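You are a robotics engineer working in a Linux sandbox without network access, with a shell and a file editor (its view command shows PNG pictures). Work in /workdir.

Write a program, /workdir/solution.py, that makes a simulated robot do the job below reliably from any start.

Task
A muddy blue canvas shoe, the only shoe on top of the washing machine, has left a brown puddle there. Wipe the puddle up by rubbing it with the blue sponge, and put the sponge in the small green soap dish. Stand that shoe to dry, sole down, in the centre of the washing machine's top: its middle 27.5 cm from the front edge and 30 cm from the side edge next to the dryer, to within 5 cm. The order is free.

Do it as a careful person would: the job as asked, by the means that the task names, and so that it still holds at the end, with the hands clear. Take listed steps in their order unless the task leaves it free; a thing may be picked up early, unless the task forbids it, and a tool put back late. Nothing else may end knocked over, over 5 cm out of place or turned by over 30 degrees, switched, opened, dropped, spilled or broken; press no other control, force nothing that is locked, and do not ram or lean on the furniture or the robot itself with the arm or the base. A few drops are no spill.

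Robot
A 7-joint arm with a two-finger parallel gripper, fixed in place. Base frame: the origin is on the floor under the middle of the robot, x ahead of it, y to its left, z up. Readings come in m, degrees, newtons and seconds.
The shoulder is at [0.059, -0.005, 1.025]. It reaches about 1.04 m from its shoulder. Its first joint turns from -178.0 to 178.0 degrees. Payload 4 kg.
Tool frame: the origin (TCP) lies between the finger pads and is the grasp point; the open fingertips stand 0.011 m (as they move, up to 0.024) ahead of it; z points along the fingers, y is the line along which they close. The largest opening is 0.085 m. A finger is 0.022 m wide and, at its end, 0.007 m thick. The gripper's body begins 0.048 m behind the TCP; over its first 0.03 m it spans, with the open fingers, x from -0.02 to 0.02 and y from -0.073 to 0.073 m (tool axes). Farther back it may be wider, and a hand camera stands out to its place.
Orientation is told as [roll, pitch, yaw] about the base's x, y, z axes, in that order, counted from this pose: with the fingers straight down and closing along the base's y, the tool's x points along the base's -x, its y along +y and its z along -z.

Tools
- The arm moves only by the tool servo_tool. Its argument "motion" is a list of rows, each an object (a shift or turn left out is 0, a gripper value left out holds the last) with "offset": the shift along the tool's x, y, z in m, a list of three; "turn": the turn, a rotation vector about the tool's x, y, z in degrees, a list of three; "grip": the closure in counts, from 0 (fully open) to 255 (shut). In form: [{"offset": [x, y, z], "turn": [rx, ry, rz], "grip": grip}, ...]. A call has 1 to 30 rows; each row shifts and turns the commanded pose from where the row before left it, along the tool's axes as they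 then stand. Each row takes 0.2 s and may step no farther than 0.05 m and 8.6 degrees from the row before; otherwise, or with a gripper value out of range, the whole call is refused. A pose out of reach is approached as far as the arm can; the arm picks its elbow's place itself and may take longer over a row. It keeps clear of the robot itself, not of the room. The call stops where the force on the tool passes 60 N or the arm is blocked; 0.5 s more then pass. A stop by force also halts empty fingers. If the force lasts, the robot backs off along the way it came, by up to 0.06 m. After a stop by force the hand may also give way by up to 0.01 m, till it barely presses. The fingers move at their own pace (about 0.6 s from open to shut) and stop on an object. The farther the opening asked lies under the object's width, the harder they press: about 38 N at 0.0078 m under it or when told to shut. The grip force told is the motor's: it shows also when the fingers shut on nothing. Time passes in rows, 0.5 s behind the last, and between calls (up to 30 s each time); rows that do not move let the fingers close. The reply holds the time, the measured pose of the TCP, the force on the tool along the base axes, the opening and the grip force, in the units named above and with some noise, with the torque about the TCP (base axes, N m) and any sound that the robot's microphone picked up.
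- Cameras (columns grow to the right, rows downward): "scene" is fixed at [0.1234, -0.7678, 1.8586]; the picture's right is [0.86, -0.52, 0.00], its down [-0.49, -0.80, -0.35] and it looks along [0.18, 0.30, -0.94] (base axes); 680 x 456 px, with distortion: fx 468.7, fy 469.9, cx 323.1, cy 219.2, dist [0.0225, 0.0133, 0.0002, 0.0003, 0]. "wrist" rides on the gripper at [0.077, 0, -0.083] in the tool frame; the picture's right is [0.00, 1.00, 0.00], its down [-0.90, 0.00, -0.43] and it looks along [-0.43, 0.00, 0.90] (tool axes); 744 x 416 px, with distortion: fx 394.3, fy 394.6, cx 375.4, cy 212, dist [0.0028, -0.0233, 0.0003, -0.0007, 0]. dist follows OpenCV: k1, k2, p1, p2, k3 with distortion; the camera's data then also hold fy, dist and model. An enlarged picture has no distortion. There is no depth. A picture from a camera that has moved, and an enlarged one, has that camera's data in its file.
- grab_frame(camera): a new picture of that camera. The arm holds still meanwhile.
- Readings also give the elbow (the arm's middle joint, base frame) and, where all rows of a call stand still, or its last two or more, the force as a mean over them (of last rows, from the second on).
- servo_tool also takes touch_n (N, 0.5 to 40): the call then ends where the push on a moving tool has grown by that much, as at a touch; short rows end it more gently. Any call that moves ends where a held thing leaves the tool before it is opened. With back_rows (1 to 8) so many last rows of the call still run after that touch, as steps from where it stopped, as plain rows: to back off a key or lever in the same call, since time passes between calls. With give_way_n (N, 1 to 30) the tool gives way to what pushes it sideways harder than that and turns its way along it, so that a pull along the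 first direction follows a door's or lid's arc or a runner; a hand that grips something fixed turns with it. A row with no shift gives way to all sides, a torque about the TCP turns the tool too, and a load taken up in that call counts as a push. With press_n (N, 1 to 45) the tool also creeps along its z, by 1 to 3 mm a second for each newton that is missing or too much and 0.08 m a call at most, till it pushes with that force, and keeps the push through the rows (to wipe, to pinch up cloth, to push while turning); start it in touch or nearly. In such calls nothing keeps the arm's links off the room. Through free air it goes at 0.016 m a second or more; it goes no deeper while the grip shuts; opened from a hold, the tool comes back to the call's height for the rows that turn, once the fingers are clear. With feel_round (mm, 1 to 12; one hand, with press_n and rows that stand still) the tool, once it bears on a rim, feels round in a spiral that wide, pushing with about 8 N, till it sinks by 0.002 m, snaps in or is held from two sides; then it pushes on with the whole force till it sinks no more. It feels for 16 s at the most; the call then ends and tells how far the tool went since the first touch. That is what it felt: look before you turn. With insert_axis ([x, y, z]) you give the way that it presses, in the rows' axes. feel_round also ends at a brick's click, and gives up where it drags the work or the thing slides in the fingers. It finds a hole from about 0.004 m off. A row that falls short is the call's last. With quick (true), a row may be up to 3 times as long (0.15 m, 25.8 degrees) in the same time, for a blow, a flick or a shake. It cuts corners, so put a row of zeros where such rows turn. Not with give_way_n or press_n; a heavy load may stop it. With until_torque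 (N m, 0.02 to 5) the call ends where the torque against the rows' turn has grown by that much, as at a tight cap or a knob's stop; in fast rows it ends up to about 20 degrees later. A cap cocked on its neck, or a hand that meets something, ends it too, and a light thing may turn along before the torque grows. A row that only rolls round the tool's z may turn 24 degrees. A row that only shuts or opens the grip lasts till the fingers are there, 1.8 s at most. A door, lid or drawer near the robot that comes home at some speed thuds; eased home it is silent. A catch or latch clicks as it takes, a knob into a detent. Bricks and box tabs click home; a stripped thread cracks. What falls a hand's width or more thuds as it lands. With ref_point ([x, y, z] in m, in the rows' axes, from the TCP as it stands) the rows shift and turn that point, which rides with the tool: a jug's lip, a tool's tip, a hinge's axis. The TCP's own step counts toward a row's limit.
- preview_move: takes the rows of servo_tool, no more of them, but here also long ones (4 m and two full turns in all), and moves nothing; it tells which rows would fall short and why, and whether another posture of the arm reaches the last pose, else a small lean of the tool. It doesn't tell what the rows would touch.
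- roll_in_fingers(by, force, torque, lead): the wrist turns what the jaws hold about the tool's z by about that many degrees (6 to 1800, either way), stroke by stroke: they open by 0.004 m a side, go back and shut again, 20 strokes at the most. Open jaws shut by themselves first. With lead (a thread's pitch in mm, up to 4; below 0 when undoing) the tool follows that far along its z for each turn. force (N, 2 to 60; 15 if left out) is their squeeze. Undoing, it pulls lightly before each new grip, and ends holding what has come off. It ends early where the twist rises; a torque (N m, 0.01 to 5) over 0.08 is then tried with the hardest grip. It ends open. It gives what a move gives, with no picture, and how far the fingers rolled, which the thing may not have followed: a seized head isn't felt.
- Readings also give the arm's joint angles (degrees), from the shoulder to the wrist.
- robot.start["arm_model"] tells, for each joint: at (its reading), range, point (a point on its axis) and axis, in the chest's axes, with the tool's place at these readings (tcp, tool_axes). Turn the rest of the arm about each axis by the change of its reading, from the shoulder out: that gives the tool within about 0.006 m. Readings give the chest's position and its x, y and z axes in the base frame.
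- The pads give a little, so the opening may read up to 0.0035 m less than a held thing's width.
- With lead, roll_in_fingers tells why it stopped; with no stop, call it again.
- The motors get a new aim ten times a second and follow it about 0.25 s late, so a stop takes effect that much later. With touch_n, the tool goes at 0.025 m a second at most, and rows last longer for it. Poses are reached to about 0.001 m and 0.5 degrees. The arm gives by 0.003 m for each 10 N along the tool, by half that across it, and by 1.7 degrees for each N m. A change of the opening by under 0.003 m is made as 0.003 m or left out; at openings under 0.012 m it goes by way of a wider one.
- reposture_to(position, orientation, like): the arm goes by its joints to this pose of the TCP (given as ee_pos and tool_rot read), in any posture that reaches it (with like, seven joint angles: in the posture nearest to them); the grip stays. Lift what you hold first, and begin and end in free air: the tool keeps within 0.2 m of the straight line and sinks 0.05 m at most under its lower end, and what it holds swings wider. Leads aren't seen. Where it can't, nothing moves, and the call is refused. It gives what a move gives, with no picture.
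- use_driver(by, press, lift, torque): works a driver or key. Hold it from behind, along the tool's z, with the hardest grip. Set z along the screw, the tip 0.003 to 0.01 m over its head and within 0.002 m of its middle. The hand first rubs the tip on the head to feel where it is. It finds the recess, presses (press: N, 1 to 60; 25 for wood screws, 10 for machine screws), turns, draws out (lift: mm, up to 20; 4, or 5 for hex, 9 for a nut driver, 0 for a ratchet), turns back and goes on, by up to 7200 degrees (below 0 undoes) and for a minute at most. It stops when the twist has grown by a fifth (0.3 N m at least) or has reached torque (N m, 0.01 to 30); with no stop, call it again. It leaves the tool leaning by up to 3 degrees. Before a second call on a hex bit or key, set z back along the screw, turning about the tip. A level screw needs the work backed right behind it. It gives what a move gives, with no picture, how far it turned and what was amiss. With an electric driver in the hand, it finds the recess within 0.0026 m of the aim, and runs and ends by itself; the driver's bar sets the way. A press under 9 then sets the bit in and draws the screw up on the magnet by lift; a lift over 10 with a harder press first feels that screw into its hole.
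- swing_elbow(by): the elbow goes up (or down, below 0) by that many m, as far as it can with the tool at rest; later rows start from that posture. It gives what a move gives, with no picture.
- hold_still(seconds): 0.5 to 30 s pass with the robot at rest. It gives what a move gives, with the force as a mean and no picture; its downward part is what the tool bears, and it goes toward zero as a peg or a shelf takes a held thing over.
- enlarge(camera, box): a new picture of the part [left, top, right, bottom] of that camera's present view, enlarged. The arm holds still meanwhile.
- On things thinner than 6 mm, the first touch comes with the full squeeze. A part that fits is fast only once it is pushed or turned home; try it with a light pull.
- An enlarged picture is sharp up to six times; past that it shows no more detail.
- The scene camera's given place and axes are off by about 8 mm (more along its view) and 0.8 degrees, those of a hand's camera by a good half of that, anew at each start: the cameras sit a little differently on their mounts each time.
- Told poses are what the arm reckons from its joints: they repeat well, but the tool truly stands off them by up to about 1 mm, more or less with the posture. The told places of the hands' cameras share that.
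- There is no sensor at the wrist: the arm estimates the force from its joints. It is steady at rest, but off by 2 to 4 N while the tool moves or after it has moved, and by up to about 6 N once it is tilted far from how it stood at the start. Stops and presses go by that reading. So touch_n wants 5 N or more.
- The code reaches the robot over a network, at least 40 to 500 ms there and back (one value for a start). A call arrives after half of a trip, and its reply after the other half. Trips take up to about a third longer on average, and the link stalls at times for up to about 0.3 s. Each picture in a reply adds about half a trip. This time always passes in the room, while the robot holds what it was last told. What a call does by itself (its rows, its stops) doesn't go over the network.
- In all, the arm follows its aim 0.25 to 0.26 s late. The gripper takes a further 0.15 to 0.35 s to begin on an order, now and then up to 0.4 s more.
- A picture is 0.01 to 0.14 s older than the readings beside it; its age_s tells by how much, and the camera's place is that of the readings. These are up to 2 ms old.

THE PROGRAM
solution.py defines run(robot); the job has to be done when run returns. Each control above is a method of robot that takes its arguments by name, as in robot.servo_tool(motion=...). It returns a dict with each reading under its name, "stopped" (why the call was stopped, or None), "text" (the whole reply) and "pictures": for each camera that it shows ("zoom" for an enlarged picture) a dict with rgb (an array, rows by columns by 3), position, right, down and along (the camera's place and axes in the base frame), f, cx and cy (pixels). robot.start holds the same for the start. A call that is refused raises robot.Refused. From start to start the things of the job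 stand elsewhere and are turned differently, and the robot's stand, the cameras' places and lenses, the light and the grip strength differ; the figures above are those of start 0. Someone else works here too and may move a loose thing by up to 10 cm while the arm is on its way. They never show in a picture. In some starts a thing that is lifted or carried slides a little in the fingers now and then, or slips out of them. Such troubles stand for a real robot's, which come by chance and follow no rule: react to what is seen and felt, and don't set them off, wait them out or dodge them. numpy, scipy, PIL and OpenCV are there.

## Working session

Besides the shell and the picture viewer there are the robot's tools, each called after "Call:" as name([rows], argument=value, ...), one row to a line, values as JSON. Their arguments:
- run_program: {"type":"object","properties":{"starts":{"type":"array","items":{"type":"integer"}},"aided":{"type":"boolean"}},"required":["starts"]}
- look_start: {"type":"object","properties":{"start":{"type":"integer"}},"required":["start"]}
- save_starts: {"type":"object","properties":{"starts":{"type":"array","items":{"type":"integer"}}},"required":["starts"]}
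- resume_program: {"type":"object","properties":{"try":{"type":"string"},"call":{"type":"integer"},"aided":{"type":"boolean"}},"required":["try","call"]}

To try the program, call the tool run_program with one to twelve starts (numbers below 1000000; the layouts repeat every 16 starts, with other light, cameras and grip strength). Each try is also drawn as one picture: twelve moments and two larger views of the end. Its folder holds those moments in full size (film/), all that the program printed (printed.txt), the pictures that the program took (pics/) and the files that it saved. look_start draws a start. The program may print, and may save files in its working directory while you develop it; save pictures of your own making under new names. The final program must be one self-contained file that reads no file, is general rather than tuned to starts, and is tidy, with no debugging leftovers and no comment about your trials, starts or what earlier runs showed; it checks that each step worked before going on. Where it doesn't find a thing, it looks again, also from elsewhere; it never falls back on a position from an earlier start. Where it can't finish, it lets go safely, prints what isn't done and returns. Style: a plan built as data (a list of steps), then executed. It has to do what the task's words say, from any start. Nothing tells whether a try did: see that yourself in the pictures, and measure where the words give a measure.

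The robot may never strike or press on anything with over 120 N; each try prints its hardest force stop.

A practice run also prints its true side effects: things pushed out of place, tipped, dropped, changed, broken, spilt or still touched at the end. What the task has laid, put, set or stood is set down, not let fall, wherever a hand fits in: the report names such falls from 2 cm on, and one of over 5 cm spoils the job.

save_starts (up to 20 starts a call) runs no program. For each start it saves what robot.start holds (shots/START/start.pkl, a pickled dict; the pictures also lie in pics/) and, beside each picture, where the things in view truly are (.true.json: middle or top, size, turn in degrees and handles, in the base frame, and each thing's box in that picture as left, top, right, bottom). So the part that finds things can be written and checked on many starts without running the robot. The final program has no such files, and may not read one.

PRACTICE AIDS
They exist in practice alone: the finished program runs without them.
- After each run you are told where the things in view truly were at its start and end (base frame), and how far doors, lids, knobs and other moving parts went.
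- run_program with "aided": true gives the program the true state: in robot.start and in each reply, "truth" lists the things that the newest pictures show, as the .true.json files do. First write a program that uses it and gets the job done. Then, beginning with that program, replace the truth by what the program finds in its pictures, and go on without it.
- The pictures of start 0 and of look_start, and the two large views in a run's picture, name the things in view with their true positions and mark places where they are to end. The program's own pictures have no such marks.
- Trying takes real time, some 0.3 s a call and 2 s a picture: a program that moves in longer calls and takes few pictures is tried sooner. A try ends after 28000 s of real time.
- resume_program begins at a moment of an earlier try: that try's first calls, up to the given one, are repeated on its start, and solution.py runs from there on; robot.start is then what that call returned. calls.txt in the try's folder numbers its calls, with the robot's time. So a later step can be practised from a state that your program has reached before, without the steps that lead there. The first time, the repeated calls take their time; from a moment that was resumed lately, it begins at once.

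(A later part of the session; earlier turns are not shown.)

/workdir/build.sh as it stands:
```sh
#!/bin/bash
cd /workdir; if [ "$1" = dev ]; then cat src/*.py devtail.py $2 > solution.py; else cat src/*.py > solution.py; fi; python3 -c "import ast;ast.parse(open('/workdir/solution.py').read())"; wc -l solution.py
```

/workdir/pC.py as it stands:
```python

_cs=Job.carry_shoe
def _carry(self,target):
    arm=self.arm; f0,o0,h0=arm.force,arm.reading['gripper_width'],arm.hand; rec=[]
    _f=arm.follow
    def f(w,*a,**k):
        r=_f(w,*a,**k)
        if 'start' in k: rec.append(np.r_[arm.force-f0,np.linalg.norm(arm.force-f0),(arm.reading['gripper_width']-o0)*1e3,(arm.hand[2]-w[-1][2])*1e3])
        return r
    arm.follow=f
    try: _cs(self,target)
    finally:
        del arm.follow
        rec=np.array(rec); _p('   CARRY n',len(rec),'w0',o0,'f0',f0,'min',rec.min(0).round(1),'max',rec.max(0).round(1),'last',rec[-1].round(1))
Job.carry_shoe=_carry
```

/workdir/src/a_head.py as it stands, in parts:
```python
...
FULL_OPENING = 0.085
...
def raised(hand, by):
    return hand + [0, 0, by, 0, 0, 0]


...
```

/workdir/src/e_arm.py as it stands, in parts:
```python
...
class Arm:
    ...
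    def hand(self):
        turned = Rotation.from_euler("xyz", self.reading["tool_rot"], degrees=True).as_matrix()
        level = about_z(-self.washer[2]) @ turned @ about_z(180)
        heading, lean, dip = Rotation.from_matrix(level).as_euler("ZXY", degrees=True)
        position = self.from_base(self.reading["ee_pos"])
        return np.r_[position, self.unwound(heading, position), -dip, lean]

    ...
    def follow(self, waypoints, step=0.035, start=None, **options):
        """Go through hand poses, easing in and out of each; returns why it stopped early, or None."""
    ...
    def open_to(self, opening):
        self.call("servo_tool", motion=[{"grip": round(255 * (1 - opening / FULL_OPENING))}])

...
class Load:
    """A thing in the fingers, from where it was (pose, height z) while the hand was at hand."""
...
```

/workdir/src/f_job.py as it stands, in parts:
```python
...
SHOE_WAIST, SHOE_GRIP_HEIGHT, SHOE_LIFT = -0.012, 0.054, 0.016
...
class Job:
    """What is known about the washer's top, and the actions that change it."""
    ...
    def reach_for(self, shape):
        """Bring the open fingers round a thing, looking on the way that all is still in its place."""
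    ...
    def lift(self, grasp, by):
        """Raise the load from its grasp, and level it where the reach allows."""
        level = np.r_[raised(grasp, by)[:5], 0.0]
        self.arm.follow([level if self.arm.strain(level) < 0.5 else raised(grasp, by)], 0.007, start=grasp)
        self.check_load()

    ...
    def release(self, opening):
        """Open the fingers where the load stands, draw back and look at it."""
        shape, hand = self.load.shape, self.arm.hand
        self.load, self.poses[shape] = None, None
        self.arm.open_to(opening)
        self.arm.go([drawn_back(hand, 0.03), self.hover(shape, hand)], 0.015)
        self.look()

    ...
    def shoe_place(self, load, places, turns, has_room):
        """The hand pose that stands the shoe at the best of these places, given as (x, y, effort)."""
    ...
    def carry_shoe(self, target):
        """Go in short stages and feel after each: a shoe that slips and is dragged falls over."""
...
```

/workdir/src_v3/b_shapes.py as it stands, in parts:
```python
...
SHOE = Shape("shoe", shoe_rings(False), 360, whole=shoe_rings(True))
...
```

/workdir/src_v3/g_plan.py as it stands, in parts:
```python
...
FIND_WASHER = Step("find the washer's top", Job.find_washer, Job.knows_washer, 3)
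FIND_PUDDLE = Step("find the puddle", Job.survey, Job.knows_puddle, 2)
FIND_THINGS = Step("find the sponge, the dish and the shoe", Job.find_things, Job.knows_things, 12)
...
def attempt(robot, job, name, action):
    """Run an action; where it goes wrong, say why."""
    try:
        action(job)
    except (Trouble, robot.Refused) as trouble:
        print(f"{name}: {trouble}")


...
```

```bash
cd /workdir && for r in 018_start128 021_start411; do echo $r; grep -A7 "move 1 255" runs/$r/log.txt | cut -c1-190; done; echo; python - <<'EOF'
import glob,re
rows=[]
for f in sorted(glob.glob('/workdir/runs/0[12]*/log.txt')):
    L=[l for l in open(f) if '  move' in l]
    for i,l in enumerate(L):
        if 'move 1 255' in l and i+3<len(L):
            def p(l):
                h=[float(x) for x in re.search(r'\[([^\]]*)\] F',l).group(1).split()]
                w=re.search(r' w (\S+) (\S+)',l); F=eval(re.search(r'F (\[[^\]]*\])',l).group(1))
                return h,float(w.group(1)),float(w.group(2)),F
            j=next((k for k in range(i+1,len(L)) if 'move 1 0 ' in L[k]),None)
            if j is None or j-i<3: continue
            a,b,c,d=p(L[i]),p(L[i+1]),p(L[j-2]),p(L[j-1])
            rows.append((c[1],f.split('/')[3],a[0][2],b[1],c[2],round((d[0][2]-a[0][2])*1e3),round(a[0][4]),round(a[0][5]),c[3][2]))
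for r in sorted(rows): print(r)
EOF
```

```text
018_start128
24   move 1 255 t 43.3 [ 0.201 -0.089  0.06  89.603 20.001 -0.658] F [-1.4, 3.9, 9.4] w 0.036 35.0 q [-96, 59, -22, 41, 7, 66, 40]  
25   move 6  t 45.4 [ 0.201 -0.089  0.076 89.574 19.8   -0.188] F [-1.7, -0.3, -3.8] w 0.0357 32.1 q [-96, 59, -22, 38, 6, 69, 40]  
26   move 1  t 46.7 [ 0.21  -0.093  0.075 90.044 19.9    0.282] F [-2.6, -0.1, -1.6] w 0.0357 32.0 q [-97, 60, -22, 36, 6, 71, 41]  
27   move 7  t 49.0 [ 0.211 -0.093  0.061 89.872 19.901 -0.47 ] F [0.8, 1.1, 2.7] w 0.0357 32.1 q [-97, 60, -22, 38, 6, 68, 41]  
28   move 1 0 t 51.1 [ 0.21  -0.092  0.061 89.939 19.801 -0.565] F [-1.9, 1.2, 0.2] w 0.0853 0.1 q [-97, 60, -22, 38, 6, 68, 41]  
29   move 12  t 54.4 [ 0.211 -0.135  0.17  89.877 20.1    0.094] F [-0.7, -0.8, -0.3] w 0.0853 0.1 q [-99, 53, -22, 34, 4, 80, 42]  
30   pic wrist
     look  sponge [ 0.094 -0.022 90.286] e(4,-1,-0) dish [-0.177  0.081 60.493] e(2,1,-3) shoe [  0.209  -0.102 268.64 ] e(2,1,0)
--
98   move 1 255 t 175.4 [ 0.209 -0.091  0.059 88.372 19.901 -0.47 ] F [-1.7, 2.9, 4.5] w 0.038 32.1 q [-94, 59, -15, 40, 0, 66, 42]  
99   move 6  t 177.4 [ 0.209 -0.091  0.074 88.374 19.8   -0.188] F [-2.6, 0.4, -3.3] w 0.0357 31.9 q [-94, 59, -15, 37, 0, 69, 42]  
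100   move 11  t 181.1 [ 0.113 -0.043  0.092 88.047 20.508 -1.592] F [-9.1, -0.1, 14.8] w 0.0336 34.1 q [-86, 52, -15, 48, 3, 62, 31]  
== TROUBLE stand the shoe in the centre Trouble('the arm fell short of its aim')
   cpu 0.5
== stand the shoe in the centre
  -- reach_for
  -- let_go
--
115   move 1 255 t 208.2 [ 0.126 -0.067  0.058 80.833 20.102 -0.845] F [-1.4, 1.4, 4.9] w 0.0371 34.8 q [-87, 51, -11, 57, 0, 54, 26]  
116   move 6  t 210.2 [ 0.127 -0.067  0.073 80.973 20.2   -0.188] F [0.6, 1.3, -3.7] w 0.0345 34.6 q [-87, 50, -11, 55, 0, 57, 27]  
117   move 14  t 214.0 [ 0.002  0.012  0.073 80.974 20.1   -0.188] F [-2.2, 0.7, -2.3] w 0.0345 35.1 q [-72, 51, -9, 53, 3, 56, 12]  
118   move 6  t 216.1 [ 0.002  0.012  0.061 80.507 19.7   -0.377] F [-2.4, 1.5, 3.9] w 0.0345 34.8 q [-72, 52, -8, 54, 3, 55, 12]  
119   move 1 0 t 218.4 [ 0.002  0.012  0.061 80.54  19.701 -0.565] F [-0.5, 0.1, -0.2] w 0.0853 0.1 q [-72, 52, -8, 54, 3, 55, 12]  
120   move 12  t 221.7 [-0.004 -0.029  0.169 80.476 19.9    0.094] F [-1.3, -0.9, -0.6] w 0.0853 0.0 q [-74, 42, -9, 54, 2, 65, 13]  
121   pic wrist
     look  sponge [-0.175  0.079 63.907] e(7,-1,90) dish [-0.178  0.082 63.979] e(2,1,2) shoe [ -0.003   0.001 258.406] e(1,-0,-1)
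021_start411
62   move 1 255 t 133.1 [ 0.23  -0.096  0.06  77.735 20.    -0.376] F [0.8, 2.6, 6.8] w 0.0371 31.1 q [-96, 53, -7, 52, -6, 59, 38]  
63   move 5  t 135.2 [ 0.23  -0.096  0.076 77.67  19.8   -0.282] F [-0.1, 0.3, -3.0] w 0.0355 33.5 q [-96, 52, -7, 50, -6, 61, 37]  
64   move 23  t 140.4 [  0.02    0.013   0.088 127.118  20.405  -1.218] F [-6.4, -2.6, 9.8] w 0.0339 35.5 q [-84, 55, -21, 44, -1, 72, 66]  
== TROUBLE stand the shoe in the centre Trouble('the arm was stopped: it fell short of its aim')
   cpu 1.9
== stand the shoe in the centre
  -- reach_for
  -- let_go
--
78   move 1 255 t 161.0 [  0.03   -0.008   0.059 120.995  20.202  -0.751] F [-0.9, 2.6, 8.2] w 0.0382 33.1 q [-86, 53, -19, 55, -3, 64, 63]  
79   move 5  t 162.6 [  0.03   -0.008   0.075 121.072  20.2     0.   ] F [1.1, 1.2, -3.5] w 0.0359 30.3 q [-86, 53, -19, 52, -3, 67, 63]  
80   move 5  t 164.3 [  0.008   0.019   0.075 130.937  20.1    -0.094] F [0.6, 1.5, -4.0] w 0.0355 29.5 q [-83, 58, -20, 42, -2, 75, 69]  
81   move 7  t 166.6 [  0.007   0.02    0.062 130.903  20.     -0.188] F [0.3, 1.9, -1.4] w 0.0355 29.8 q [-83, 58, -20, 43, -2, 73, 69] stopped in row 7: the force on the tool changed by as
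82   move 1 0 t 168.1 [  0.007   0.019   0.062 131.304  19.8    -0.188] F [0.6, 2.0, -0.2] w 0.085 0.1 q [-83, 58, -20, 43, -2, 74, 70]  
83   move 12  t 171.1 [  0.034  -0.012   0.175 130.838  19.8    -0.094] F [2.0, 0.9, -1.2] w 0.085 0.1 q [-84, 54, -20, 29, -2, 91, 69]  
84   pic wrist
     look  sponge [  -0.078   -0.055 -156.059] dish [  -0.078   -0.054 -153.404] shoe [  0.011   0.008 309.132]

(0.0328, '026_start5019', 0.06, 0.0341, 32.3, 6, 20, 0, -4.5)
(0.0329, '020_start134', 0.058, 0.0329, 44.4, 2, 20, 0, -3.7)
(0.0329, '020_start134', 0.059, 0.0329, 39.8, 18, 20, -1, -3.9)
(0.0331, '018_start128', 0.059, 0.0357, 33.8, 26, 20, 0, 12.2)
(0.0331, '020_start134', 0.061, 0.0331, 38.5, 0, 20, -1, -2.8)
(0.0331, '021_start411', 0.06, 0.0355, 31.6, 27, 20, 0, -4.2)
(0.0332, '017_start319', 0.06, 0.0332, 39.3, 1, 20, -1, -4.5)
(0.0333, '020_start131', 0.059, 0.0339, 36.5, 18, 20, -1, 5.0)
(0.0335, '012_start114', 0.059, 0.0335, 35.2, 1, 20, -1, -2.2)
(0.0335, '017_start304', 0.06, 0.0335, 28.5, 5, 20, -1, -2.2)
(0.0335, '021_start408', 0.058, 0.0335, 36.3, 3, 20, 0, -2.7)
(0.0336, '013_start115', 0.059, 0.0336, 34.2, 2, 20, 0, -2.2)
(0.0336, '014_start139', 0.06, 0.0336, 26.6, 6, 20, -1, -3.4)
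(0.0336, '018_start139', 0.06, 0.034, 27.9, 6, 20, -1, -2.8)
(0.0336, '021_start400', 0.058, 0.0336, 38.5, 1, 20, 0, -3.6)
(0.0336, '021_start401', 0.059, 0.0336, 36.1, 2, 20, 0, -5.3)
(0.0336, '021_start404', 0.06, 0.034, 36.7, 1, 20, 0, -2.3)
(0.0337, '013_start112', 0.059, 0.0337, 39.4, 1, 20, 0, -3.0)
(0.0337, '016_start211', 0.06, 0.0337, 33.9, 4, 20, -1, -2.3)
(0.0339, '026_start5017', 0.06, 0.0344, 34.4, 4, 20, -1, -3.5)
(0.034, '017_start307', 0.058, 0.0352, 38.2, 4, 20, 0, -4.3)
(0.034, '018_start139', 0.058, 0.034, 26.3, 17, 20, 0, -2.8)
(0.034, '021_start406', 0.06, 0.034, 34.5, 5, 20, 0, -2.3)
(0.034, '021_start410', 0.058, 0.0348, 33.7, 2, 20, -1, -1.1)
(0.0341, '015_start130', 0.059, 0.0353, 34.8, 11, 20, -1, -3.6)
(0.0343, '014_start130', 0.06, 0.0343, 35.3, 6, 20, -1, -2.4)
(0.0343, '016_start206', 0.06, 0.0343, 34.4, 1, 20, 0, -3.0)
(0.0343, '016_start208', 0.06, 0.0343, 36.6, 0, 20, 0, -2.4)
(0.0343, '019_start130', 0.059, 0.0355, 31.8, 7, 20, -1, -3.5)
(0.0343, '019_start131', 0.058, 0.0343, 34.9, 2, 20, -1, -0.9)
(0.0343, '019_start131', 0.06, 0.0343, 39.2, 17, 20, 0, -2.7)
(0.0343, '020_start131', 0.059, 0.0343, 34.8, 17, 20, -1, -1.5)
(0.0343, '022_start131', 0.06, 0.0343, 34.4, 16, 20, -1, -1.7)
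(0.0344, '016_start209', 0.058, 0.0344, 28.1, 2, 20, 0, -2.8)
(0.0344, '017_start303', 0.058, 0.0348, 33.2, 4, 20, 0, -3.1)
(0.0344, '017_start313', 0.059, 0.0344, 29.9, 3, 20, 0, -2.3)
(0.0345, '014_start128', 0.059, 0.0345, 38.3, 5, 20, 0, -1.9)
(0.0345, '015_start128', 0.059, 0.0345, 34.4, 16, 20, -1, -2.7)
(0.0345, '017_start301', 0.06, 0.0345, 33.4, 3, 20, -1, -3.1)
(0.0345, '017_start302', 0.059, 0.0345, 38.5, 1, 20, -1, -2.4)
(0.0345, '018_start128', 0.058, 0.0345, 35.1, 3, 20, -1, -2.3)
(0.0347, '012_start123', 0.058, 0.0363, 18.9, 10, 20, -1, -2.4)
(0.0347, '013_start121', 0.059, 0.0363, 33.0, 7, 20, 0, -4.6)
(0.0347, '019_start131', 0.059, 0.0347, 36.7, 1, 20, 0, -1.6)
(0.0347, '022_start131', 0.059, 0.0347, 37.9, 2, 20, 0, -1.3)
(0.0347, '026_start411', 0.06, 0.0367, 30.9, 4, 20, -1, -3.6)
(0.0348, '015_start128', 0.059, 0.0345, 34.2, 6, 20, 0, -2.2)
(0.0348, '015_start128', 0.06, 0.0348, 33.2, 1, 20, 0, -1.8)
(0.0348, '019_start128', 0.058, 0.0348, 35.0, 17, 20, 0, -1.5)
(0.0348, '019_start128', 0.06, 0.0348, 35.8, 4, 20, 0, -3.0)
(0.0348, '022_start137', 0.058, 0.04, 27.1, 17, 20, 0, 3.8)
(0.0348, '026_start128', 0.059, 0.0348, 35.0, 2, 20, 0, -3.3)
(0.0348, '026_start5016', 0.057, 0.0348, 30.5, 4, 20, 0, -2.2)
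(0.0349, '015_start142', 0.058, 0.0349, 28.1, 8, 20, 0, -2.4)
(0.0349, '018_start139', 0.058, 0.0344, 29.4, 2, 20, 0, -2.8)
(0.0349, '018_start142', 0.058, 0.0349, 29.9, 2, 20, -1, -2.0)
(0.0349, '026_start5018', 0.06, 0.0349, 37.1, 1, 20, 0, -2.7)
(0.0351, '012_start113', 0.059, 0.0351, 31.4, 3, 20, 0, -3.5)
(0.0351, '016_start210', 0.058, 0.0351, 28.7, 4, 20, 0, -3.0)
(0.0351, '017_start308', 0.059, 0.0351, 28.8, 1, 20, 0, -5.0)
(0.0352, '013_start120', 0.059, 0.0352, 28.3, 2, 20, -1, -4.6)
(0.0352, '016_start204', 0.058, 0.036, 31.4, 8, 20, 0, -3.7)
(0.0352, '016_start205', 0.06, 0.0352, 34.1, 1, 20, 0, -1.9)
(0.0353, '013_start118', 0.059, 0.0353, 24.6, 2, 20, 0, -3.5)
(0.0353, '013_start127', 0.059, 0.0353, 24.1, 6, 20, -1, -3.0)
(0.0353, '015_start130', 0.06, 0.0348, 32.5, 6, 20, 0, -2.6)
(0.0353, '015_start142', 0.058, 0.0353, 26.1, 16, 20, 0, -3.0)
(0.0353, '016_start200', 0.058, 0.0353, 24.6, 7, 20, 0, -0.4)
(0.0353, '018_start130', 0.059, 0.036, 31.5, 5, 20, -1, -3.1)
(0.0353, '018_start130', 0.061, 0.0353, 29.6, 17, 20, -1, -4.1)
(0.0353, '018_start142', 0.058, 0.0353, 27.5, 16, 20, 0, -2.8)
(0.0353, '018_start142', 0.058, 0.0353, 29.0, 3, 20, -1, -3.0)
(0.0353, '020_start131', 0.06, 0.0353, 36.3, 1, 20, 0, -1.4)
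(0.0353, '022_start131', 0.059, 0.0353, 35.0, 1, 20, 0, -1.3)
(0.0355, '015_start130', 0.06, 0.0355, 29.6, 17, 20, -1, -4.3)
(0.0355, '016_start203', 0.059, 0.0355, 28.1, 2, 20, -1, -2.5)
(0.0355, '018_start130', 0.06, 0.0355, 30.9, 5, 20, -1, -2.4)
(0.0355, '019_start130', 0.059, 0.0353, 31.0, 5, 20, 0, -3.0)
(0.0355, '019_start130', 0.06, 0.0355, 31.4, 17, 20, -1, -4.1)
(0.0355, '021_start411', 0.059, 0.0359, 29.5, 3, 20, -1, -4.0)
(0.0356, '015_start142', 0.059, 0.0356, 26.0, 1, 20, -1, -1.9)
(0.0356, '017_start305', 0.059, 0.0356, 20.5, 7, 20, 0, -2.4)
(0.0357, '011_start0', 0.059, 0.0357, 30.5, 2, 20, -1, -6.0)
(0.0357, '013_start122', 0.059, 0.0357, 29.6, 2, 21, 0, -2.5)
(0.0357, '018_start128', 0.06, 0.0357, 32.0, 1, 20, -1, -1.6)
(0.0357, '019_start128', 0.059, 0.0348, 34.4, 11, 20, 0, -2.1)
(0.0357, '026_start5009', 0.059, 0.0357, 30.3, 1, 20, -1, -1.2)
(0.0359, '021_start407', 0.059, 0.0363, 38.6, 1, 20, 0, -5.8)
(0.036, '013_start126', 0.059, 0.0357, 32.9, 2, 20, -1, -3.2)
(0.036, '017_start309', 0.059, 0.0364, 24.6, 5, 20, -1, -3.4)
(0.0364, '013_start116', 0.059, 0.0364, 21.3, 2, 20, 0, -3.8)
(0.0364, '021_start402', 0.058, 0.0364, 17.6, 6, 20, -1, -2.1)
(0.0365, '016_start201', 0.058, 0.0365, 25.8, 2, 20, 0, -0.5)
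(0.0365, '022_start132', 0.059, 0.0365, 17.7, 6, 20, 0, -2.6)
(0.0367, '016_start207', 0.058, 0.0375, 20.1, 7, 20, 0, -2.3)
(0.0367, '022_start137', 0.058, 0.0367, 24.1, 8, 20, 0, -1.6)
(0.0367, '022_start137', 0.059, 0.0367, 26.1, 16, 20, -1, -1.8)
(0.0368, '012_start125', 0.057, 0.0368, 20.6, 4, 20, 0, -3.8)
(0.0368, '019_start132', 0.058, 0.0371, 17.0, 8, 20, -1, -3.5)
(0.0368, '022_start132', 0.058, 0.0368, 16.0, 7, 20, 0, -2.5)
(0.0369, '016_start202', 0.058, 0.0372, 22.4, 7, 20, -1, -4.5)
(0.0371, '019_start132', 0.058, 0.0371, 16.7, 17, 20, 0, -4.4)
(0.0371, '019_start135', 0.058, 0.0371, 23.4, 1, 20, 0, -3.1)
(0.0371, '019_start140', 0.057, 0.0378, 20.5, 3, 20, -1, -2.7)
(0.0371, '022_start132', 0.058, 0.0371, 19.1, 17, 20, -1, -3.5)
(0.0372, '021_start403', 0.058, 0.0372, 22.6, 2, 20, -1, -1.9)
(0.0372, '021_start405', 0.057, 0.038, 17.3, 3, 20, -1, -4.0)
(0.0372, '026_start5020', 0.059, 0.0372, 17.4, 6, 20, -1, -2.5)
(0.0373, '017_start207', 0.057, 0.0373, 20.5, 3, 20, 0, -3.4)
(0.0376, '012_start117', 0.057, 0.0376, 17.7, 3, 20, -1, -1.8)
(0.0376, '020_start133', 0.057, 0.0383, 18.2, 3, 20, 0, -3.3)
(0.0377, '019_start135', 0.057, 0.0377, 22.6, 17, 20, 0, -2.2)
(0.0377, '019_start135', 0.058, 0.0377, 22.0, 1, 20, 0, -3.4)
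(0.0378, '019_start132', 0.06, 0.0371, 19.6, 4, 20, 0, -4.0)
(0.038, '021_start133', 0.058, 0.038, 17.2, 2, 20, -1, -2.3)
(0.0381, '019_start140', 0.057, 0.0381, 19.2, 17, 20, 0, -3.3)
(0.0381, '020_start132', 0.058, 0.0384, 18.7, 5, 20, 0, -3.0)
(0.0384, '012_start119', 0.056, 0.0384, 18.3, 2, 20, 0, -2.8)
(0.0384, '019_start140', 0.057, 0.0384, 17.6, 7, 20, 0, -3.2)
(0.0384, '020_start132', 0.057, 0.0384, 16.7, 17, 20, 0, -4.3)
(0.0387, '020_start132', 0.058, 0.0384, 17.4, 3, 20, 0, -3.4)
(0.0388, '013_start124', 0.057, 0.0384, 19.0, 6, 20, 0, -1.9)
(0.0397, '017_start306', 0.058, 0.0397, 17.5, 4, 20, -1, -5.3)
```

```bash
cd /workdir && cat > pF.py <<'EOF'

def _tilt():
    t=_truth['canvas shoe']; return t['tilt'], round(t['centre'][2]-0.897,3)
def run(robot):
    global SHOE_WAIST
    job=Job(robot); a=job.arm
    for s in (FIND_WASHER,FIND_PUDDLE,FIND_THINGS): attempt(robot,job,s.name,s.action)
    out=open('exp.txt','w')
    variants=[(w,q) for w in (-0.012,-0.024,0.0) for q in (0.0,0.043)]
    for i in range(24):
        SHOE_WAIST,sq=variants[(i+i//6)%6]
        def one(j):
            grasp=j.reach_for(SHOE)
            gx=-0.05 if j.poses[SHOE][0]>0.07 else 0.2
            places=[(gx+x,-0.10+y,np.hypot(x,y)/.03) for x,y in product(np.arange(-.06,.061,.02),np.arange(-.02,.061,.02))]
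            aim=j.shoe_place(Load(SHOE,grasp,j.poses[SHOE],0.0),places,(0,-10,10),lambda p:True)
            a.open_to(sq); rise=a.hand[2]-grasp[2]
            j.load=Load(SHOE,raised(grasp,rise),j.poses[SHOE],0.0)
            j.lift(grasp,rise+SHOE_LIFT); t0=_tilt(); w0=a.reading['gripper_width'],a.reading['finger_force']
            res='ok'; _lg=j.let_go; t1=[None]
            def lg(): t1[0]=_tilt(); _lg()
            j.let_go=lg
            try:
                j.carry_shoe(raised(aim,rise+SHOE_LIFT)); t1[0]=_tilt()
                a.follow([raised(aim,rise-0.003)],0.004,touch_n=9); j.release(FULL_OPENING)
            except Trouble as e: res='SLIP'
            del j.let_go
            print(i,SHOE_WAIST,sq,'rise',round(rise*1e3),'w',*w0,'t0',*t0,'t1',*t1[0],res,'end',*_tilt(),file=out,flush=True)
        attempt(robot,job,'exp',one)
        if _tilt()[0]>30: break
EOF
cat pC.py pF.py > pE.py; ./build.sh dev pE.py
```

```text
1411 solution.py
```

Call:
run_program(starts=[5009,128,5017,5020,134,5012], aided=true)

```text
start 5009: the program ran to its end; ended at 1076 s after 793 calls; force stops 0; side effects: sink sponge was laid on the spill, not wiped over it; picture: runs/028_start5009/film.png
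truly, at the start (base frame, m): blue sponge middle [0.262, -0.643, 0.865]; soap dish middle [0.51, -0.426, 0.86], turned -173.0 degrees; canvas shoe middle [0.128, -0.665, 0.897], turned 135.0 degrees; washer top top [0.35, -0.59, 0.85], turned -135.0 degrees; washer soap drawer middle [0.341, -0.319, 0.77], slid to 0.0 (shut 0.0, open 0.2); laundry door middle [0.426, 0.123, 1.051], slid to 0.89 (shut 0.0, open 0.895); washer program dial middle [0.149, -0.382, 0.776], turned to -0.0 degrees (shut 0.0, open 315.0)
truly, at the end (base frame, m): blue sponge middle [0.265, -0.636, 0.865]; soap dish middle [0.51, -0.426, 0.86], turned -173.0 degrees; canvas shoe middle [0.319, -0.484, 0.897], turned 99.0 degrees; washer top top [0.35, -0.59, 0.85], turned -135.0 degrees; washer soap drawer middle [0.341, -0.319, 0.77], slid to 0.0 (shut 0.0, open 0.2); washer program dial middle [0.149, -0.382, 0.776], turned to -0.0 degrees (shut 0.0, open 315.0); laundry pod middle [0.351, -0.807, 0.862], turned -47.0 degrees; laundry pod middle [0.313, -0.846, 0.862], turned -47.0 degrees; laundry pod middle [0.387, -0.843, 0.862], turned -46.0 degrees; stain remover middle [0.491, -0.628, 1.385], turned -134.0 degrees; pod tub middle [0.368, -0.863, 0.875], turned -45.0 degrees; stain remover middle [0.436, -0.685, 1.385], turned -135.0 degrees; laundry pod middle [0.349, -0.882, 0.862], turned -46.0 degrees
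truly, parts that move: washer soap drawer slides from 0 (shut) to 200 (open) mm: 0 at the start, 0 to 0 on the way, 0 at the end; laundry door slides from 0 (shut) to 895 (open) mm: 890 at the start, 890 to 890 on the way, 890 at the end; washer program dial turns from 0 (shut) to 315 (open) degrees: -0 at the start, -0 to -0 on the way, -0 at the end; dryer water tank slides from 0 (shut) to 200 (open) mm: 0 at the start, 0 to 0 on the way, 0 at the end
exp: the shoe has left the fingers

start 128: the program ran to its end; ended at 1300 s after 783 calls; force stops 0; side effects: sink sponge was laid on the spill, not wiped over it; picture: runs/028_start128/film.png
truly, at the start (base frame, m): blue sponge middle [0.262, -0.714, 0.865]; soap dish middle [0.526, -0.597, 0.86], turned 108.0 degrees; canvas shoe middle [0.128, -0.735, 0.897], turned 135.0 degrees; washer top top [0.35, -0.661, 0.85], turned -135.0 degrees; washer program dial middle [0.149, -0.453, 0.776], turned to -0.0 degrees (shut 0.0, open 315.0); washer power button middle [0.045, -0.568, 0.76], slid to -0.0 (shut 0.0, open 0.002); washer start button middle [-0.029, -0.643, 0.76], slid to -0.0 (shut 0.0, open 0.002)
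truly, at the end (base frame, m): blue sponge middle [0.257, -0.727, 0.865]; soap dish middle [0.526, -0.597, 0.86], turned 108.0 degrees; canvas shoe middle [0.311, -0.562, 0.897], turned 95.0 degrees; washer top top [0.35, -0.661, 0.85], turned -135.0 degrees; washer soap drawer middle [0.341, -0.39, 0.77], slid to 0.0 (shut 0.0, open 0.2); washer program dial middle [0.149, -0.453, 0.776], turned to -0.0 degrees (shut 0.0, open 315.0); laundry pod middle [0.351, -0.878, 0.862], turned -47.0 degrees; laundry pod middle [0.313, -0.916, 0.862], turned -47.0 degrees; pod tub middle [0.368, -0.933, 0.875], turned -45.0 degrees; stain remover middle [0.491, -0.698, 1.385], turned -134.0 degrees; stain remover middle [0.436, -0.756, 1.385], turned -135.0 degrees
truly, parts that move: washer program dial turns from 0 (shut) to 315 (open) degrees: -0 at the start, -0 to -0 on the way, -0 at the end; washer power button slides from 0 (shut) to 2 (open) mm: -0 at the start, -0 to -0 on the way, -0 at the end; washer start button slides from 0 (shut) to 2 (open) mm: -0 at the start, -0 to -0 on the way, -0 at the end; washer soap drawer slides from 0 (shut) to 200 (open) mm: 0 at the start, 0 to 0 on the way, 0 at the end; dryer water tank slides from 0 (shut) to 200 (open) mm: 0 at the start, 0 to 0 on the way, 0 at the end
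exp: the shoe has left the fingers
exp: the shoe has left the fingers

start 5017: the program ran to its end; ended at 1338 s after 873 calls; force stops 0; side effects: none; picture: runs/028_start5017/film.png
truly, at the start (base frame, m): blue sponge middle [0.227, -0.679, 0.865]; soap dish middle [0.37, -0.344, 0.86], turned 81.0 degrees; canvas shoe middle [0.092, -0.7, 0.897], turned 135.0 degrees; washer top top [0.315, -0.626, 0.85], turned -135.0 degrees; washer soap drawer middle [0.306, -0.355, 0.77], slid to 0.0 (shut 0.0, open 0.2); washer program dial middle [0.114, -0.418, 0.776], turned to -0.0 degrees (shut 0.0, open 315.0)
truly, at the end (base frame, m): blue sponge middle [0.227, -0.679, 0.865]; soap dish middle [0.37, -0.344, 0.86], turned 81.0 degrees; canvas shoe middle [0.281, -0.519, 0.897], turned 110.0 degrees; washer top top [0.315, -0.626, 0.85], turned -135.0 degrees; washer program dial middle [0.114, -0.418, 0.776], turned to -0.0 degrees (shut 0.0, open 315.0)
truly, parts that move: washer soap drawer slides from 0 (shut) to 200 (open) mm: 0 at the start, 0 to 0 on the way, 0 at the end; washer program dial turns from 0 (shut) to 315 (open) degrees: -0 at the start, -0 to -0 on the way, -0 at the end; dryer water tank slides from 0 (shut) to 200 (open) mm: 0 at the start, 0 to 0 on the way, 0 at the end

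start 5020: the program ran to its end; ended at 1212 s after 878 calls; force stops 0; side effects: none; picture: runs/028_start5020/film.png
truly, at the start (base frame, m): blue sponge middle [0.227, -0.679, 0.865]; soap dish middle [0.447, -0.607, 0.86], turned 141.0 degrees; canvas shoe middle [0.092, -0.7, 0.897], turned 135.0 degrees; washer top top [0.315, -0.626, 0.85], turned -135.0 degrees; washer power button middle [0.01, -0.533, 0.76], slid to -0.0 (shut 0.0, open 0.002); washer program dial middle [0.114, -0.418, 0.776], turned to -0.0 degrees (shut 0.0, open 315.0); washer start button middle [-0.064, -0.607, 0.76], slid to -0.0 (shut 0.0, open 0.002)
truly, at the end (base frame, m): blue sponge middle [0.227, -0.679, 0.865]; soap dish middle [0.447, -0.607, 0.86], turned 141.0 degrees; canvas shoe middle [0.287, -0.518, 0.897], turned 95.0 degrees; washer top top [0.315, -0.626, 0.85], turned -135.0 degrees; washer soap drawer middle [0.306, -0.355, 0.77], slid to 0.0 (shut 0.0, open 0.2); washer program dial middle [0.114, -0.418, 0.776], turned to -0.0 degrees (shut 0.0, open 315.0); laundry pod middle [0.316, -0.843, 0.862], turned -47.0 degrees; laundry pod middle [0.278, -0.881, 0.862], turned -47.0 degrees; laundry pod middle [0.352, -0.879, 0.862], turned -46.0 degrees; stain remover middle [0.456, -0.663, 1.385], turned -134.0 degrees; stain remover middle [0.401, -0.72, 1.385], turned -135.0 degrees; pod tub middle [0.333, -0.898, 0.875], turned -45.0 degrees; laundry pod middle [0.314, -0.917, 0.862], turned -46.0 degrees
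truly, parts that move: washer power button slides from 0 (shut) to 2 (open) mm: -0 at the start, -0 to -0 on the way, -0 at the end; washer program dial turns from 0 (shut) to 315 (open) degrees: -0 at the start, -0 to -0 on the way, -0 at the end; washer start button slides from 0 (shut) to 2 (open) mm: -0 at the start, -0 to -0 on the way, -0 at the end; washer soap drawer slides from 0 (shut) to 200 (open) mm: 0 at the start, 0 to 0 on the way, 0 at the end; dryer water tank slides from 0 (shut) to 200 (open) mm: 0 at the start, 0 to 0 on the way, 0 at the end

start 134: the program ran to its end; ended at 1183 s after 829 calls; force stops 0; side effects: none; picture: runs/028_start134/film.png
truly, at the start (base frame, m): blue sponge middle [0.262, -0.714, 0.865]; soap dish middle [0.398, -0.578, 0.86], turned 101.0 degrees; canvas shoe middle [0.128, -0.735, 0.897], turned 135.0 degrees; washer top top [0.35, -0.661, 0.85], turned -135.0 degrees; washer program dial middle [0.149, -0.453, 0.776], turned to -0.0 degrees (shut 0.0, open 315.0); washer power button middle [0.045, -0.568, 0.76], slid to -0.0 (shut 0.0, open 0.002)
truly, at the end (base frame, m): blue sponge middle [0.262, -0.714, 0.865]; soap dish middle [0.398, -0.578, 0.86], turned 101.0 degrees; canvas shoe middle [0.141, -0.733, 0.897], turned 101.0 degrees; washer top top [0.35, -0.661, 0.85], turned -135.0 degrees; laundry pod middle [0.313, -0.916, 0.862], turned -47.0 degrees; laundry pod middle [0.351, -0.878, 0.862], turned -47.0 degrees; pod tub middle [0.368, -0.933, 0.875], turned -45.0 degrees; dryer water tank middle [-0.122, -0.813, 0.768], slid to 0.0 (shut 0.0, open 0.2); dryer sheets middle [0.249, -0.954, 1.355], turned -136.0 degrees
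truly, parts that move: washer program dial turns from 0 (shut) to 315 (open) degrees: -0 at the start, -0 to -0 on the way, -0 at the end; washer power button slides from 0 (shut) to 2 (open) mm: -0 at the start, -0 to -0 on the way, -0 at the end; washer soap drawer slides from 0 (shut) to 200 (open) mm: 0 at the start, 0 to 0 on the way, 0 at the end; washer start button slides from 0 (shut) to 2 (open) mm: -0 at the start, -0 to -0 on the way, -0 at the end; dryer water tank slides from 0 (shut) to 200 (open) mm: 0 at the start, 0 to 0 on the way, 0 at the end

start 5012: the program ran to its end; ended at 1247 s after 888 calls; force stops 0; side effects: sink sponge was laid on the spill, not wiped over it; picture: runs/028_start5012/film.png
truly, at the start (base frame, m): blue sponge middle [0.262, -0.714, 0.865]; soap dish middle [0.55, -0.562, 0.86], turned -155.0 degrees; canvas shoe middle [0.128, -0.735, 0.897], turned 135.0 degrees; washer top top [0.35, -0.661, 0.85], turned -135.0 degrees; laundry door middle [0.426, 0.052, 1.051], slid to 0.89 (shut 0.0, open 0.895); washer soap drawer middle [0.341, -0.39, 0.77], slid to 0.0 (shut 0.0, open 0.2)
truly, at the end (base frame, m): blue sponge middle [0.26, -0.725, 0.865]; soap dish middle [0.55, -0.562, 0.86], turned -155.0 degrees; canvas shoe middle [0.322, -0.555, 0.897], turned 113.0 degrees; washer top top [0.35, -0.661, 0.85], turned -135.0 degrees; washer program dial middle [0.149, -0.453, 0.776], turned to -0.0 degrees (shut 0.0, open 315.0); laundry pod middle [0.351, -0.878, 0.862], turned -47.0 degrees; laundry pod middle [0.313, -0.916, 0.862], turned -47.0 degrees; laundry pod middle [0.387, -0.914, 0.862], turned -46.0 degrees; pod tub middle [0.368, -0.933, 0.875], turned -45.0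 degrees; stain remover middle [0.491, -0.698, 1.385], turned -134.0 degrees; stain remover middle [0.436, -0.756, 1.385], turned -135.0 degrees; laundry pod middle [0.349, -0.952, 0.862], turned -46.0 degrees
truly, parts that move: laundry door slides from 0 (shut) to 895 (open) mm: 890 at the start, 890 to 890 on the way, 890 at the end; washer soap drawer slides from 0 (shut) to 200 (open) mm: 0 at the start, 0 to 0 on the way, 0 at the end; washer program dial turns from 0 (shut) to 315 (open) degrees: -0 at the start, -0 to -0 on the way, -0 at the end; dryer water tank slides from 0 (shut) to 200 (open) mm: 0 at the start, 0 to 0 on the way, 0 at the end
```

```bash
cd /workdir && for d in runs/028_*; do echo $d; sort -k2,3 -s $d/exp.txt; done
```

```text
runs/028_start128
0 -0.012 0.0 rise 3 w 0.0348 33.0 t0 2 0.014 t1 4 0.013 ok end 0 0.0
11 -0.012 0.0 rise 4 w 0.0348 34.2 t0 2 0.015 t1 5 0.014 ok end 0 0.0
16 -0.012 0.0 rise 5 w 0.0345 34.7 t0 2 0.016 t1 6 0.013 ok end 0 0.0
21 -0.012 0.0 rise 4 w 0.0348 34.3 t0 2 0.015 t1 2 0.015 ok end 0 0.0
1 -0.012 0.043 rise 3 w 0.0435 3.7 t0 6 0.009 t1 6 0.009 SLIP end 0 0.0
17 -0.012 0.043 rise 3 w 0.0432 6.9 t0 6 0.01 t1 7 0.009 ok end 0 0.0
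22 -0.012 0.043 rise 3 w 0.0441 6.2 t0 6 0.013 t1 9 0.014 ok end 0 0.0
2 -0.024 0.0 rise 2 w 0.036 34.7 t0 1 0.017 t1 3 0.015 ok end 0 0.0
7 -0.024 0.0 rise 2 w 0.036 33.2 t0 1 0.015 t1 3 0.016 ok end 0 0.0
12 -0.024 0.0 rise 4 w 0.036 33.3 t0 0 0.016 t1 0 0.014 ok end 0 0.0
23 -0.024 0.0 rise 3 w 0.036 35.0 t0 0 0.016 t1 1 0.014 ok end 0 0.0
8 -0.024 0.043 rise 3 w 0.0464 12.8 t0 1 0.001 t1 7 0.01 ok end 0 0.0
13 -0.024 0.043 rise 3 w 0.0447 5.2 t0 7 0.012 t1 14 0.051 SLIP end 0 0.0
18 -0.024 0.043 rise 3 w 0.0441 6.6 t0 7 0.014 t1 0 0.0 SLIP end 0 0.0
4 0.0 0.0 rise 3 w 0.0371 35.2 t0 5 0.013 t1 5 0.012 ok end 0 0.0
9 0.0 0.0 rise 5 w 0.038 32.7 t0 2 0.016 t1 2 0.016 ok end 0 0.0
14 0.0 0.0 rise 3 w 0.0383 31.3 t0 2 0.015 t1 1 0.015 ok end 0 0.0
19 0.0 0.0 rise 3 w 0.0383 32.8 t0 2 0.015 t1 5 0.013 ok end 0 0.0
5 0.0 0.043 rise 2 w 0.0455 10.6 t0 1 0.016 t1 2 0.016 ok end 0 0.0
10 0.0 0.043 rise 4 w 0.0452 9.3 t0 1 0.016 t1 1 0.015 ok end 0 0.0
15 0.0 0.043 rise 2 w 0.0452 10.8 t0 2 0.016 t1 1 0.015 ok end 0 0.0
20 0.0 0.043 rise 4 w 0.0452 9.9 t0 2 0.016 t1 2 0.015 ok end 0 0.0
runs/028_start134
0 -0.012 0.0 rise 3 w 0.0329 44.2 t0 2 0.014 t1 3 0.014 ok end 0 0.0
11 -0.012 0.0 rise 6 w 0.0336 38.8 t0 1 0.017 t1 1 0.016 ok end 0 0.0
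16 -0.012 0.0 rise 5 w 0.0336 40.4 t0 3 0.023 t1 4 0.018 ok end 0 0.0
21 -0.012 0.0 rise 6 w 0.0329 41.1 t0 2 0.024 t1 3 0.015 ok end 0 0.0
1 -0.012 0.043 rise 4 w 0.0439 4.4 t0 7 0.014 t1 11 0.02 SLIP end 0 0.0
6 -0.012 0.043 rise 4 w 0.0439 4.8 t0 7 0.011 t1 22 0.042 SLIP end 0 0.0
17 -0.012 0.043 rise 4 w 0.0432 5.3 t0 7 0.011 t1 6 0.006 ok end 0 0.0
22 -0.012 0.043 rise 4 w 0.0439 4.2 t0 7 0.013 t1 7 0.011 ok end 0 0.0
2 -0.024 0.0 rise 0 w 0.0331 33.1 t0 3 0.015 t1 4 0.015 ok end 0 0.0
7 -0.024 0.0 rise 3 w 0.034 38.4 t0 0 0.016 t1 0 0.014 ok end 0 0.0
12 -0.024 0.0 rise 3 w 0.034 39.4 t0 1 0.016 t1 0 0.017 ok end 0 0.0
23 -0.024 0.0 rise 4 w 0.034 39.2 t0 1 0.016 t1 1 0.013 ok end 0 0.0
3 -0.024 0.043 rise 3 w 0.0439 4.5 t0 7 0.013 t1 18 0.034 SLIP end 0 0.0
8 -0.024 0.043 rise 3 w 0.0437 4.4 t0 7 0.013 t1 18 0.035 SLIP end 0 0.0
13 -0.024 0.043 rise 2 w 0.0439 4.3 t0 7 0.013 t1 7 0.011 ok end 0 0.0
18 -0.024 0.043 rise 2 w 0.0444 3.7 t0 6 0.013 t1 8 0.011 ok end 0 0.0
4 0.0 0.0 rise 3 w 0.0355 39.0 t0 1 0.014 t1 2 0.014 ok end 0 0.0
9 0.0 0.0 rise 5 w 0.0355 37.6 t0 0 0.021 t1 2 0.016 ok end 0 0.0
14 0.0 0.0 rise 4 w 0.0364 35.4 t0 0 0.015 t1 1 0.015 ok end 0 0.0
19 0.0 0.0 rise 3 w 0.0352 38.4 t0 2 0.014 t1 2 0.015 ok end 0 0.0
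5 0.0 0.043 rise 3 w 0.0444 5.9 t0 2 0.014 t1 2 0.014 ok end 0 0.0
10 0.0 0.043 rise 4 w 0.0439 6.1 t0 5 0.012 t1 6 0.012 ok end 0 0.0
15 0.0 0.043 rise 4 w 0.0444 6.6 t0 2 0.014 t1 3 0.014 ok end 0 0.0
20 0.0 0.043 rise 4 w 0.0444 5.5 t0 3 0.014 t1 3 0.013 ok end 0 0.0
runs/028_start5009
0 -0.012 0.0 rise 6 w 0.0345 30.8 t0 8 0.013 t1 8 0.01 ok end 0 0.0
11 -0.012 0.0 rise 6 w 0.0348 32.8 t0 5 0.016 t1 8 0.013 ok end 0 0.0
16 -0.012 0.0 rise 4 w 0.0357 30.7 t0 2 0.016 t1 6 0.014 ok end 0 0.0
21 -0.012 0.0 rise 5 w 0.0348 32.6 t0 8 0.011 t1 7 0.01 ok end 0 0.0
1 -0.012 0.043 rise 4 w 0.0444 6.3 t0 7 0.012 t1 15 0.029 SLIP end 0 0.0
17 -0.012 0.043 rise 4 w 0.0441 6.4 t0 8 0.012 t1 0 0.0 SLIP end 0 0.0
22 -0.012 0.043 rise 5 w 0.0441 6.0 t0 7 0.012 t1 15 0.028 SLIP end 0 0.0
2 -0.024 0.0 rise 3 w 0.0363 30.8 t0 1 0.015 t1 4 0.016 ok end 0 0.0
7 -0.024 0.0 rise 2 w 0.0345 32.0 t0 5 0.014 t1 7 0.012 ok end 0 0.0
12 -0.024 0.0 rise 5 w 0.0345 33.1 t0 4 0.014 t1 5 0.015 ok end 0 0.0
23 -0.024 0.0 rise 3 w 0.0363 30.4 t0 1 0.016 t1 7 0.013 ok end 0 0.0
3 -0.024 0.043 rise 3 w 0.0444 6.2 t0 7 0.014 t1 8 0.012 ok end 0 0.0
8 -0.024 0.043 rise 3 w 0.0444 6.0 t0 7 0.015 t1 11 0.022 SLIP end 12 0.022
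13 -0.024 0.043 rise 2 w 0.0531 1.2 t0 0 0.0 t1 5 0.01 SLIP end 0 0.0
18 -0.024 0.043 rise 2 w 0.0447 5.5 t0 7 0.014 t1 8 0.013 ok end 0 0.0
4 0.0 0.0 rise 5 w 0.0375 33.9 t0 0 0.016 t1 0 0.015 ok end 0 0.0
9 0.0 0.0 rise 9 w 0.0408 30.6 t0 11 0.037 t1 11 0.037 ok end 0 0.0
14 0.0 0.0 rise 3 w 0.0372 33.7 t0 1 0.014 t1 4 0.012 ok end 0 0.0
19 0.0 0.0 rise 4 w 0.0363 34.5 t0 2 0.016 t1 5 0.01 ok end 0 0.0
5 0.0 0.043 rise 3 w 0.0453 8.0 t0 2 0.015 t1 1 0.0 SLIP end 0 0.0
10 0.0 0.043 rise 3 w 0.0456 7.1 t0 2 0.014 t1 2 0.014 ok end 0 0.0
15 0.0 0.043 rise 3 w 0.0447 8.7 t0 2 0.014 t1 2 0.012 ok end 0 0.0
20 0.0 0.043 rise 3 w 0.0447 8.5 t0 2 0.014 t1 5 0.007 ok end 0 0.0
runs/028_start5012
0 -0.012 0.0 rise 5 w 0.0355 25.0 t0 5 0.014 t1 4 0.017 ok end 0 0.0
11 -0.012 0.0 rise 5 w 0.0355 22.7 t0 5 0.015 t1 4 0.015 ok end 0 0.0
16 -0.012 0.0 rise 6 w 0.0355 26.1 t0 3 0.016 t1 4 0.016 ok end 0 0.0
21 -0.012 0.0 rise 5 w 0.0355 25.7 t0 4 0.014 t1 4 0.014 ok end 0 0.0
1 -0.012 0.043 rise 3 w 0.0413 18.7 t0 7 0.011 t1 12 0.024 SLIP end 0 0.0
6 -0.012 0.043 rise 4 w 0.0449 4.3 t0 8 0.012 t1 22 0.042 SLIP end 0 0.0
17 -0.012 0.043 rise 3 w 0.0444 3.6 t0 7 0.012 t1 5 0.007 SLIP end 0 0.0
22 -0.012 0.043 rise 4 w 0.0444 4.7 t0 7 0.01 t1 20 0.038 SLIP end 0 0.0
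2 -0.024 0.0 rise 3 w 0.0343 21.0 t0 7 0.014 t1 7 0.016 ok end 0 0.0
7 -0.024 0.0 rise 2 w 0.0341 24.1 t0 4 0.016 t1 5 0.015 ok end 0 0.0
12 -0.024 0.0 rise 2 w 0.0341 23.0 t0 3 0.014 t1 4 0.015 ok end 0 0.0
23 -0.024 0.0 rise 2 w 0.0343 21.2 t0 6 0.014 t1 6 0.015 ok end 0 0.0
3 -0.024 0.043 rise 3 w 0.0444 3.8 t0 7 0.014 t1 7 0.011 ok end 0 0.0
8 -0.024 0.043 rise 2 w 0.0439 4.5 t0 7 0.013 t1 11 0.021 SLIP end 0 0.0
13 -0.024 0.043 rise 3 w 0.0504 17.9 t0 0 0.0 t1 5 0.007 SLIP end 0 0.0
18 -0.024 0.043 rise 2 w 0.0439 3.7 t0 7 0.012 t1 8 0.012 ok end 0 0.0
4 0.0 0.0 rise 4 w 0.0367 21.4 t0 2 0.015 t1 2 0.014 ok end 0 0.0
9 0.0 0.0 rise 4 w 0.0372 20.2 t0 2 0.014 t1 2 0.015 ok end 0 0.0
14 0.0 0.0 rise 4 w 0.0367 20.3 t0 2 0.015 t1 3 0.012 ok end 0 0.0
19 0.0 0.0 rise 4 w 0.0372 21.1 t0 2 0.015 t1 2 0.015 ok end 0 0.0
5 0.0 0.043 rise 2 w 0.0449 5.9 t0 3 0.013 t1 3 0.012 ok end 0 0.0
10 0.0 0.043 rise 2 w 0.0449 6.2 t0 2 0.013 t1 2 0.013 ok end 0 0.0
15 0.0 0.043 rise 3 w 0.0444 6.6 t0 2 0.014 t1 2 0.014 ok end 0 0.0
20 0.0 0.043 rise 3 w 0.0444 5.1 t0 2 0.014 t1 3 0.016 ok end 0 0.0
runs/028_start5017
0 -0.012 0.0 rise 6 w 0.0344 36.2 t0 1 0.021 t1 1 0.017 ok end 0 0.0
11 -0.012 0.0 rise 5 w 0.0336 35.5 t0 4 0.015 t1 5 0.014 ok end 0 0.0
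16 -0.012 0.0 rise 5 w 0.0352 32.3 t0 0 0.016 t1 1 0.012 ok end 0 0.0
21 -0.012 0.0 rise 4 w 0.0344 35.0 t0 2 0.016 t1 2 0.016 ok end 0 0.0
1 -0.012 0.043 rise 4 w 0.0448 6.5 t0 7 0.013 t1 6 0.007 ok end 0 0.0
6 -0.012 0.043 rise 4 w 0.0448 5.2 t0 6 0.013 t1 6 0.007 ok end 0 0.0
17 -0.012 0.043 rise 3 w 0.0445 4.5 t0 7 0.014 t1 7 0.013 ok end 0 0.0
22 -0.012 0.043 rise 5 w 0.0445 6.0 t0 7 0.012 t1 24 0.045 SLIP end 0 0.0
2 -0.024 0.0 rise 4 w 0.0347 34.1 t0 1 0.016 t1 0 0.016 ok end 0 0.0
7 -0.024 0.0 rise 2 w 0.0347 35.1 t0 1 0.015 t1 0 0.014 ok end 0 0.0
12 -0.024 0.0 rise 5 w 0.0352 33.5 t0 1 0.016 t1 1 0.015 ok end 0 0.0
23 -0.024 0.0 rise 2 w 0.0344 35.5 t0 0 0.015 t1 1 0.016 ok end 0 0.0
3 -0.024 0.043 rise 2 w 0.0445 4.8 t0 7 0.014 t1 8 0.013 ok end 0 0.0
8 -0.024 0.043 rise 4 w 0.0445 4.9 t0 7 0.014 t1 8 0.014 ok end 0 0.0
13 -0.024 0.043 rise 2 w 0.0445 4.6 t0 6 0.013 t1 7 0.013 ok end 0 0.0
18 -0.024 0.043 rise 3 w 0.044 4.9 t0 7 0.015 t1 7 0.013 ok end 0 0.0
4 0.0 0.0 rise 3 w 0.0376 32.8 t0 1 0.015 t1 1 0.015 ok end 0 0.0
9 0.0 0.0 rise 3 w 0.0371 33.5 t0 2 0.017 t1 1 0.013 ok end 0 0.0
14 0.0 0.0 rise 4 w 0.0371 33.1 t0 2 0.015 t1 1 0.014 ok end 0 0.0
19 0.0 0.0 rise 2 w 0.0371 32.4 t0 1 0.016 t1 0 0.018 ok end 0 0.0
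5 0.0 0.043 rise 3 w 0.0448 8.3 t0 2 0.015 t1 1 0.012 ok end 0 0.0
10 0.0 0.043 rise 4 w 0.0451 8.8 t0 1 0.016 t1 1 0.015 ok end 0 0.0
15 0.0 0.043 rise 4 w 0.0451 8.3 t0 2 0.016 t1 2 0.015 ok end 0 0.0
20 0.0 0.043 rise 4 w 0.0451 7.8 t0 2 0.016 t1 2 0.016 ok end 0 0.0
runs/028_start5020
0 -0.012 0.0 rise 4 w 0.0372 16.8 t0 5 0.014 t1 9 0.01 ok end 0 0.0
11 -0.012 0.0 rise 4 w 0.0367 19.9 t0 5 0.014 t1 5 0.013 ok end 0 0.0
16 -0.012 0.0 rise 5 w 0.0375 18.5 t0 2 0.015 t1 6 0.011 ok end 0 0.0
21 -0.012 0.0 rise 4 w 0.0375 18.7 t0 6 0.014 t1 9 0.01 ok end 0 0.0
1 -0.012 0.043 rise 4 w 0.0448 5.0 t0 7 0.012 t1 4 0.003 ok end 0 0.0
6 -0.012 0.043 rise 4 w 0.0448 5.4 t0 7 0.01 t1 9 0.006 SLIP end 0 0.0
17 -0.012 0.043 rise 4 w 0.0448 4.2 t0 7 0.011 t1 7 0.005 SLIP end 0 0.0
22 -0.012 0.043 rise 4 w 0.0451 4.7 t0 7 0.012 t1 6 0.005 ok end 0 0.0
2 -0.024 0.0 rise 4 w 0.0381 18.7 t0 1 0.016 t1 1 0.016 ok end 0 0.0
7 -0.024 0.0 rise 2 w 0.0367 19.3 t0 7 0.014 t1 8 0.014 ok end 0 0.0
12 -0.024 0.0 rise 3 w 0.0372 16.9 t0 7 0.013 t1 7 0.012 ok end 0 0.0
23 -0.024 0.0 rise 4 w 0.0381 18.2 t0 2 0.015 t1 8 0.013 ok end 0 0.0
3 -0.024 0.043 rise 2 w 0.0456 5.1 t0 7 0.013 t1 7 0.009 ok end 0 0.0
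8 -0.024 0.043 rise 2 w 0.0451 4.7 t0 7 0.013 t1 8 0.011 ok end 0 0.0
13 -0.024 0.043 rise 2 w 0.0451 5.3 t0 7 0.013 t1 1 0.0 SLIP end 0 0.0
18 -0.024 0.043 rise 2 w 0.0451 4.9 t0 7 0.014 t1 7 0.011 ok end 0 0.0
4 0.0 0.0 rise 4 w 0.0409 18.0 t0 1 0.015 t1 1 0.015 ok end 0 0.0
9 0.0 0.0 rise 3 w 0.0409 19.1 t0 1 0.015 t1 1 0.014 ok end 0 0.0
14 0.0 0.0 rise 3 w 0.0403 19.1 t0 5 0.009 t1 4 0.008 ok end 0 0.0
19 0.0 0.0 rise 3 w 0.0409 17.4 t0 1 0.015 t1 1 0.013 ok end 0 0.0
5 0.0 0.043 rise 3 w 0.0459 6.2 t0 7 0.013 t1 6 0.012 ok end 0 0.0
10 0.0 0.043 rise 3 w 0.0459 7.4 t0 6 0.012 t1 6 0.013 ok end 0 0.0
15 0.0 0.043 rise 3 w 0.0465 6.8 t0 6 0.014 t1 6 0.013 ok end 0 0.0
20 0.0 0.043 rise 3 w 0.0451 6.3 t0 5 0.013 t1 6 0.008 ok end 0 0.0
```

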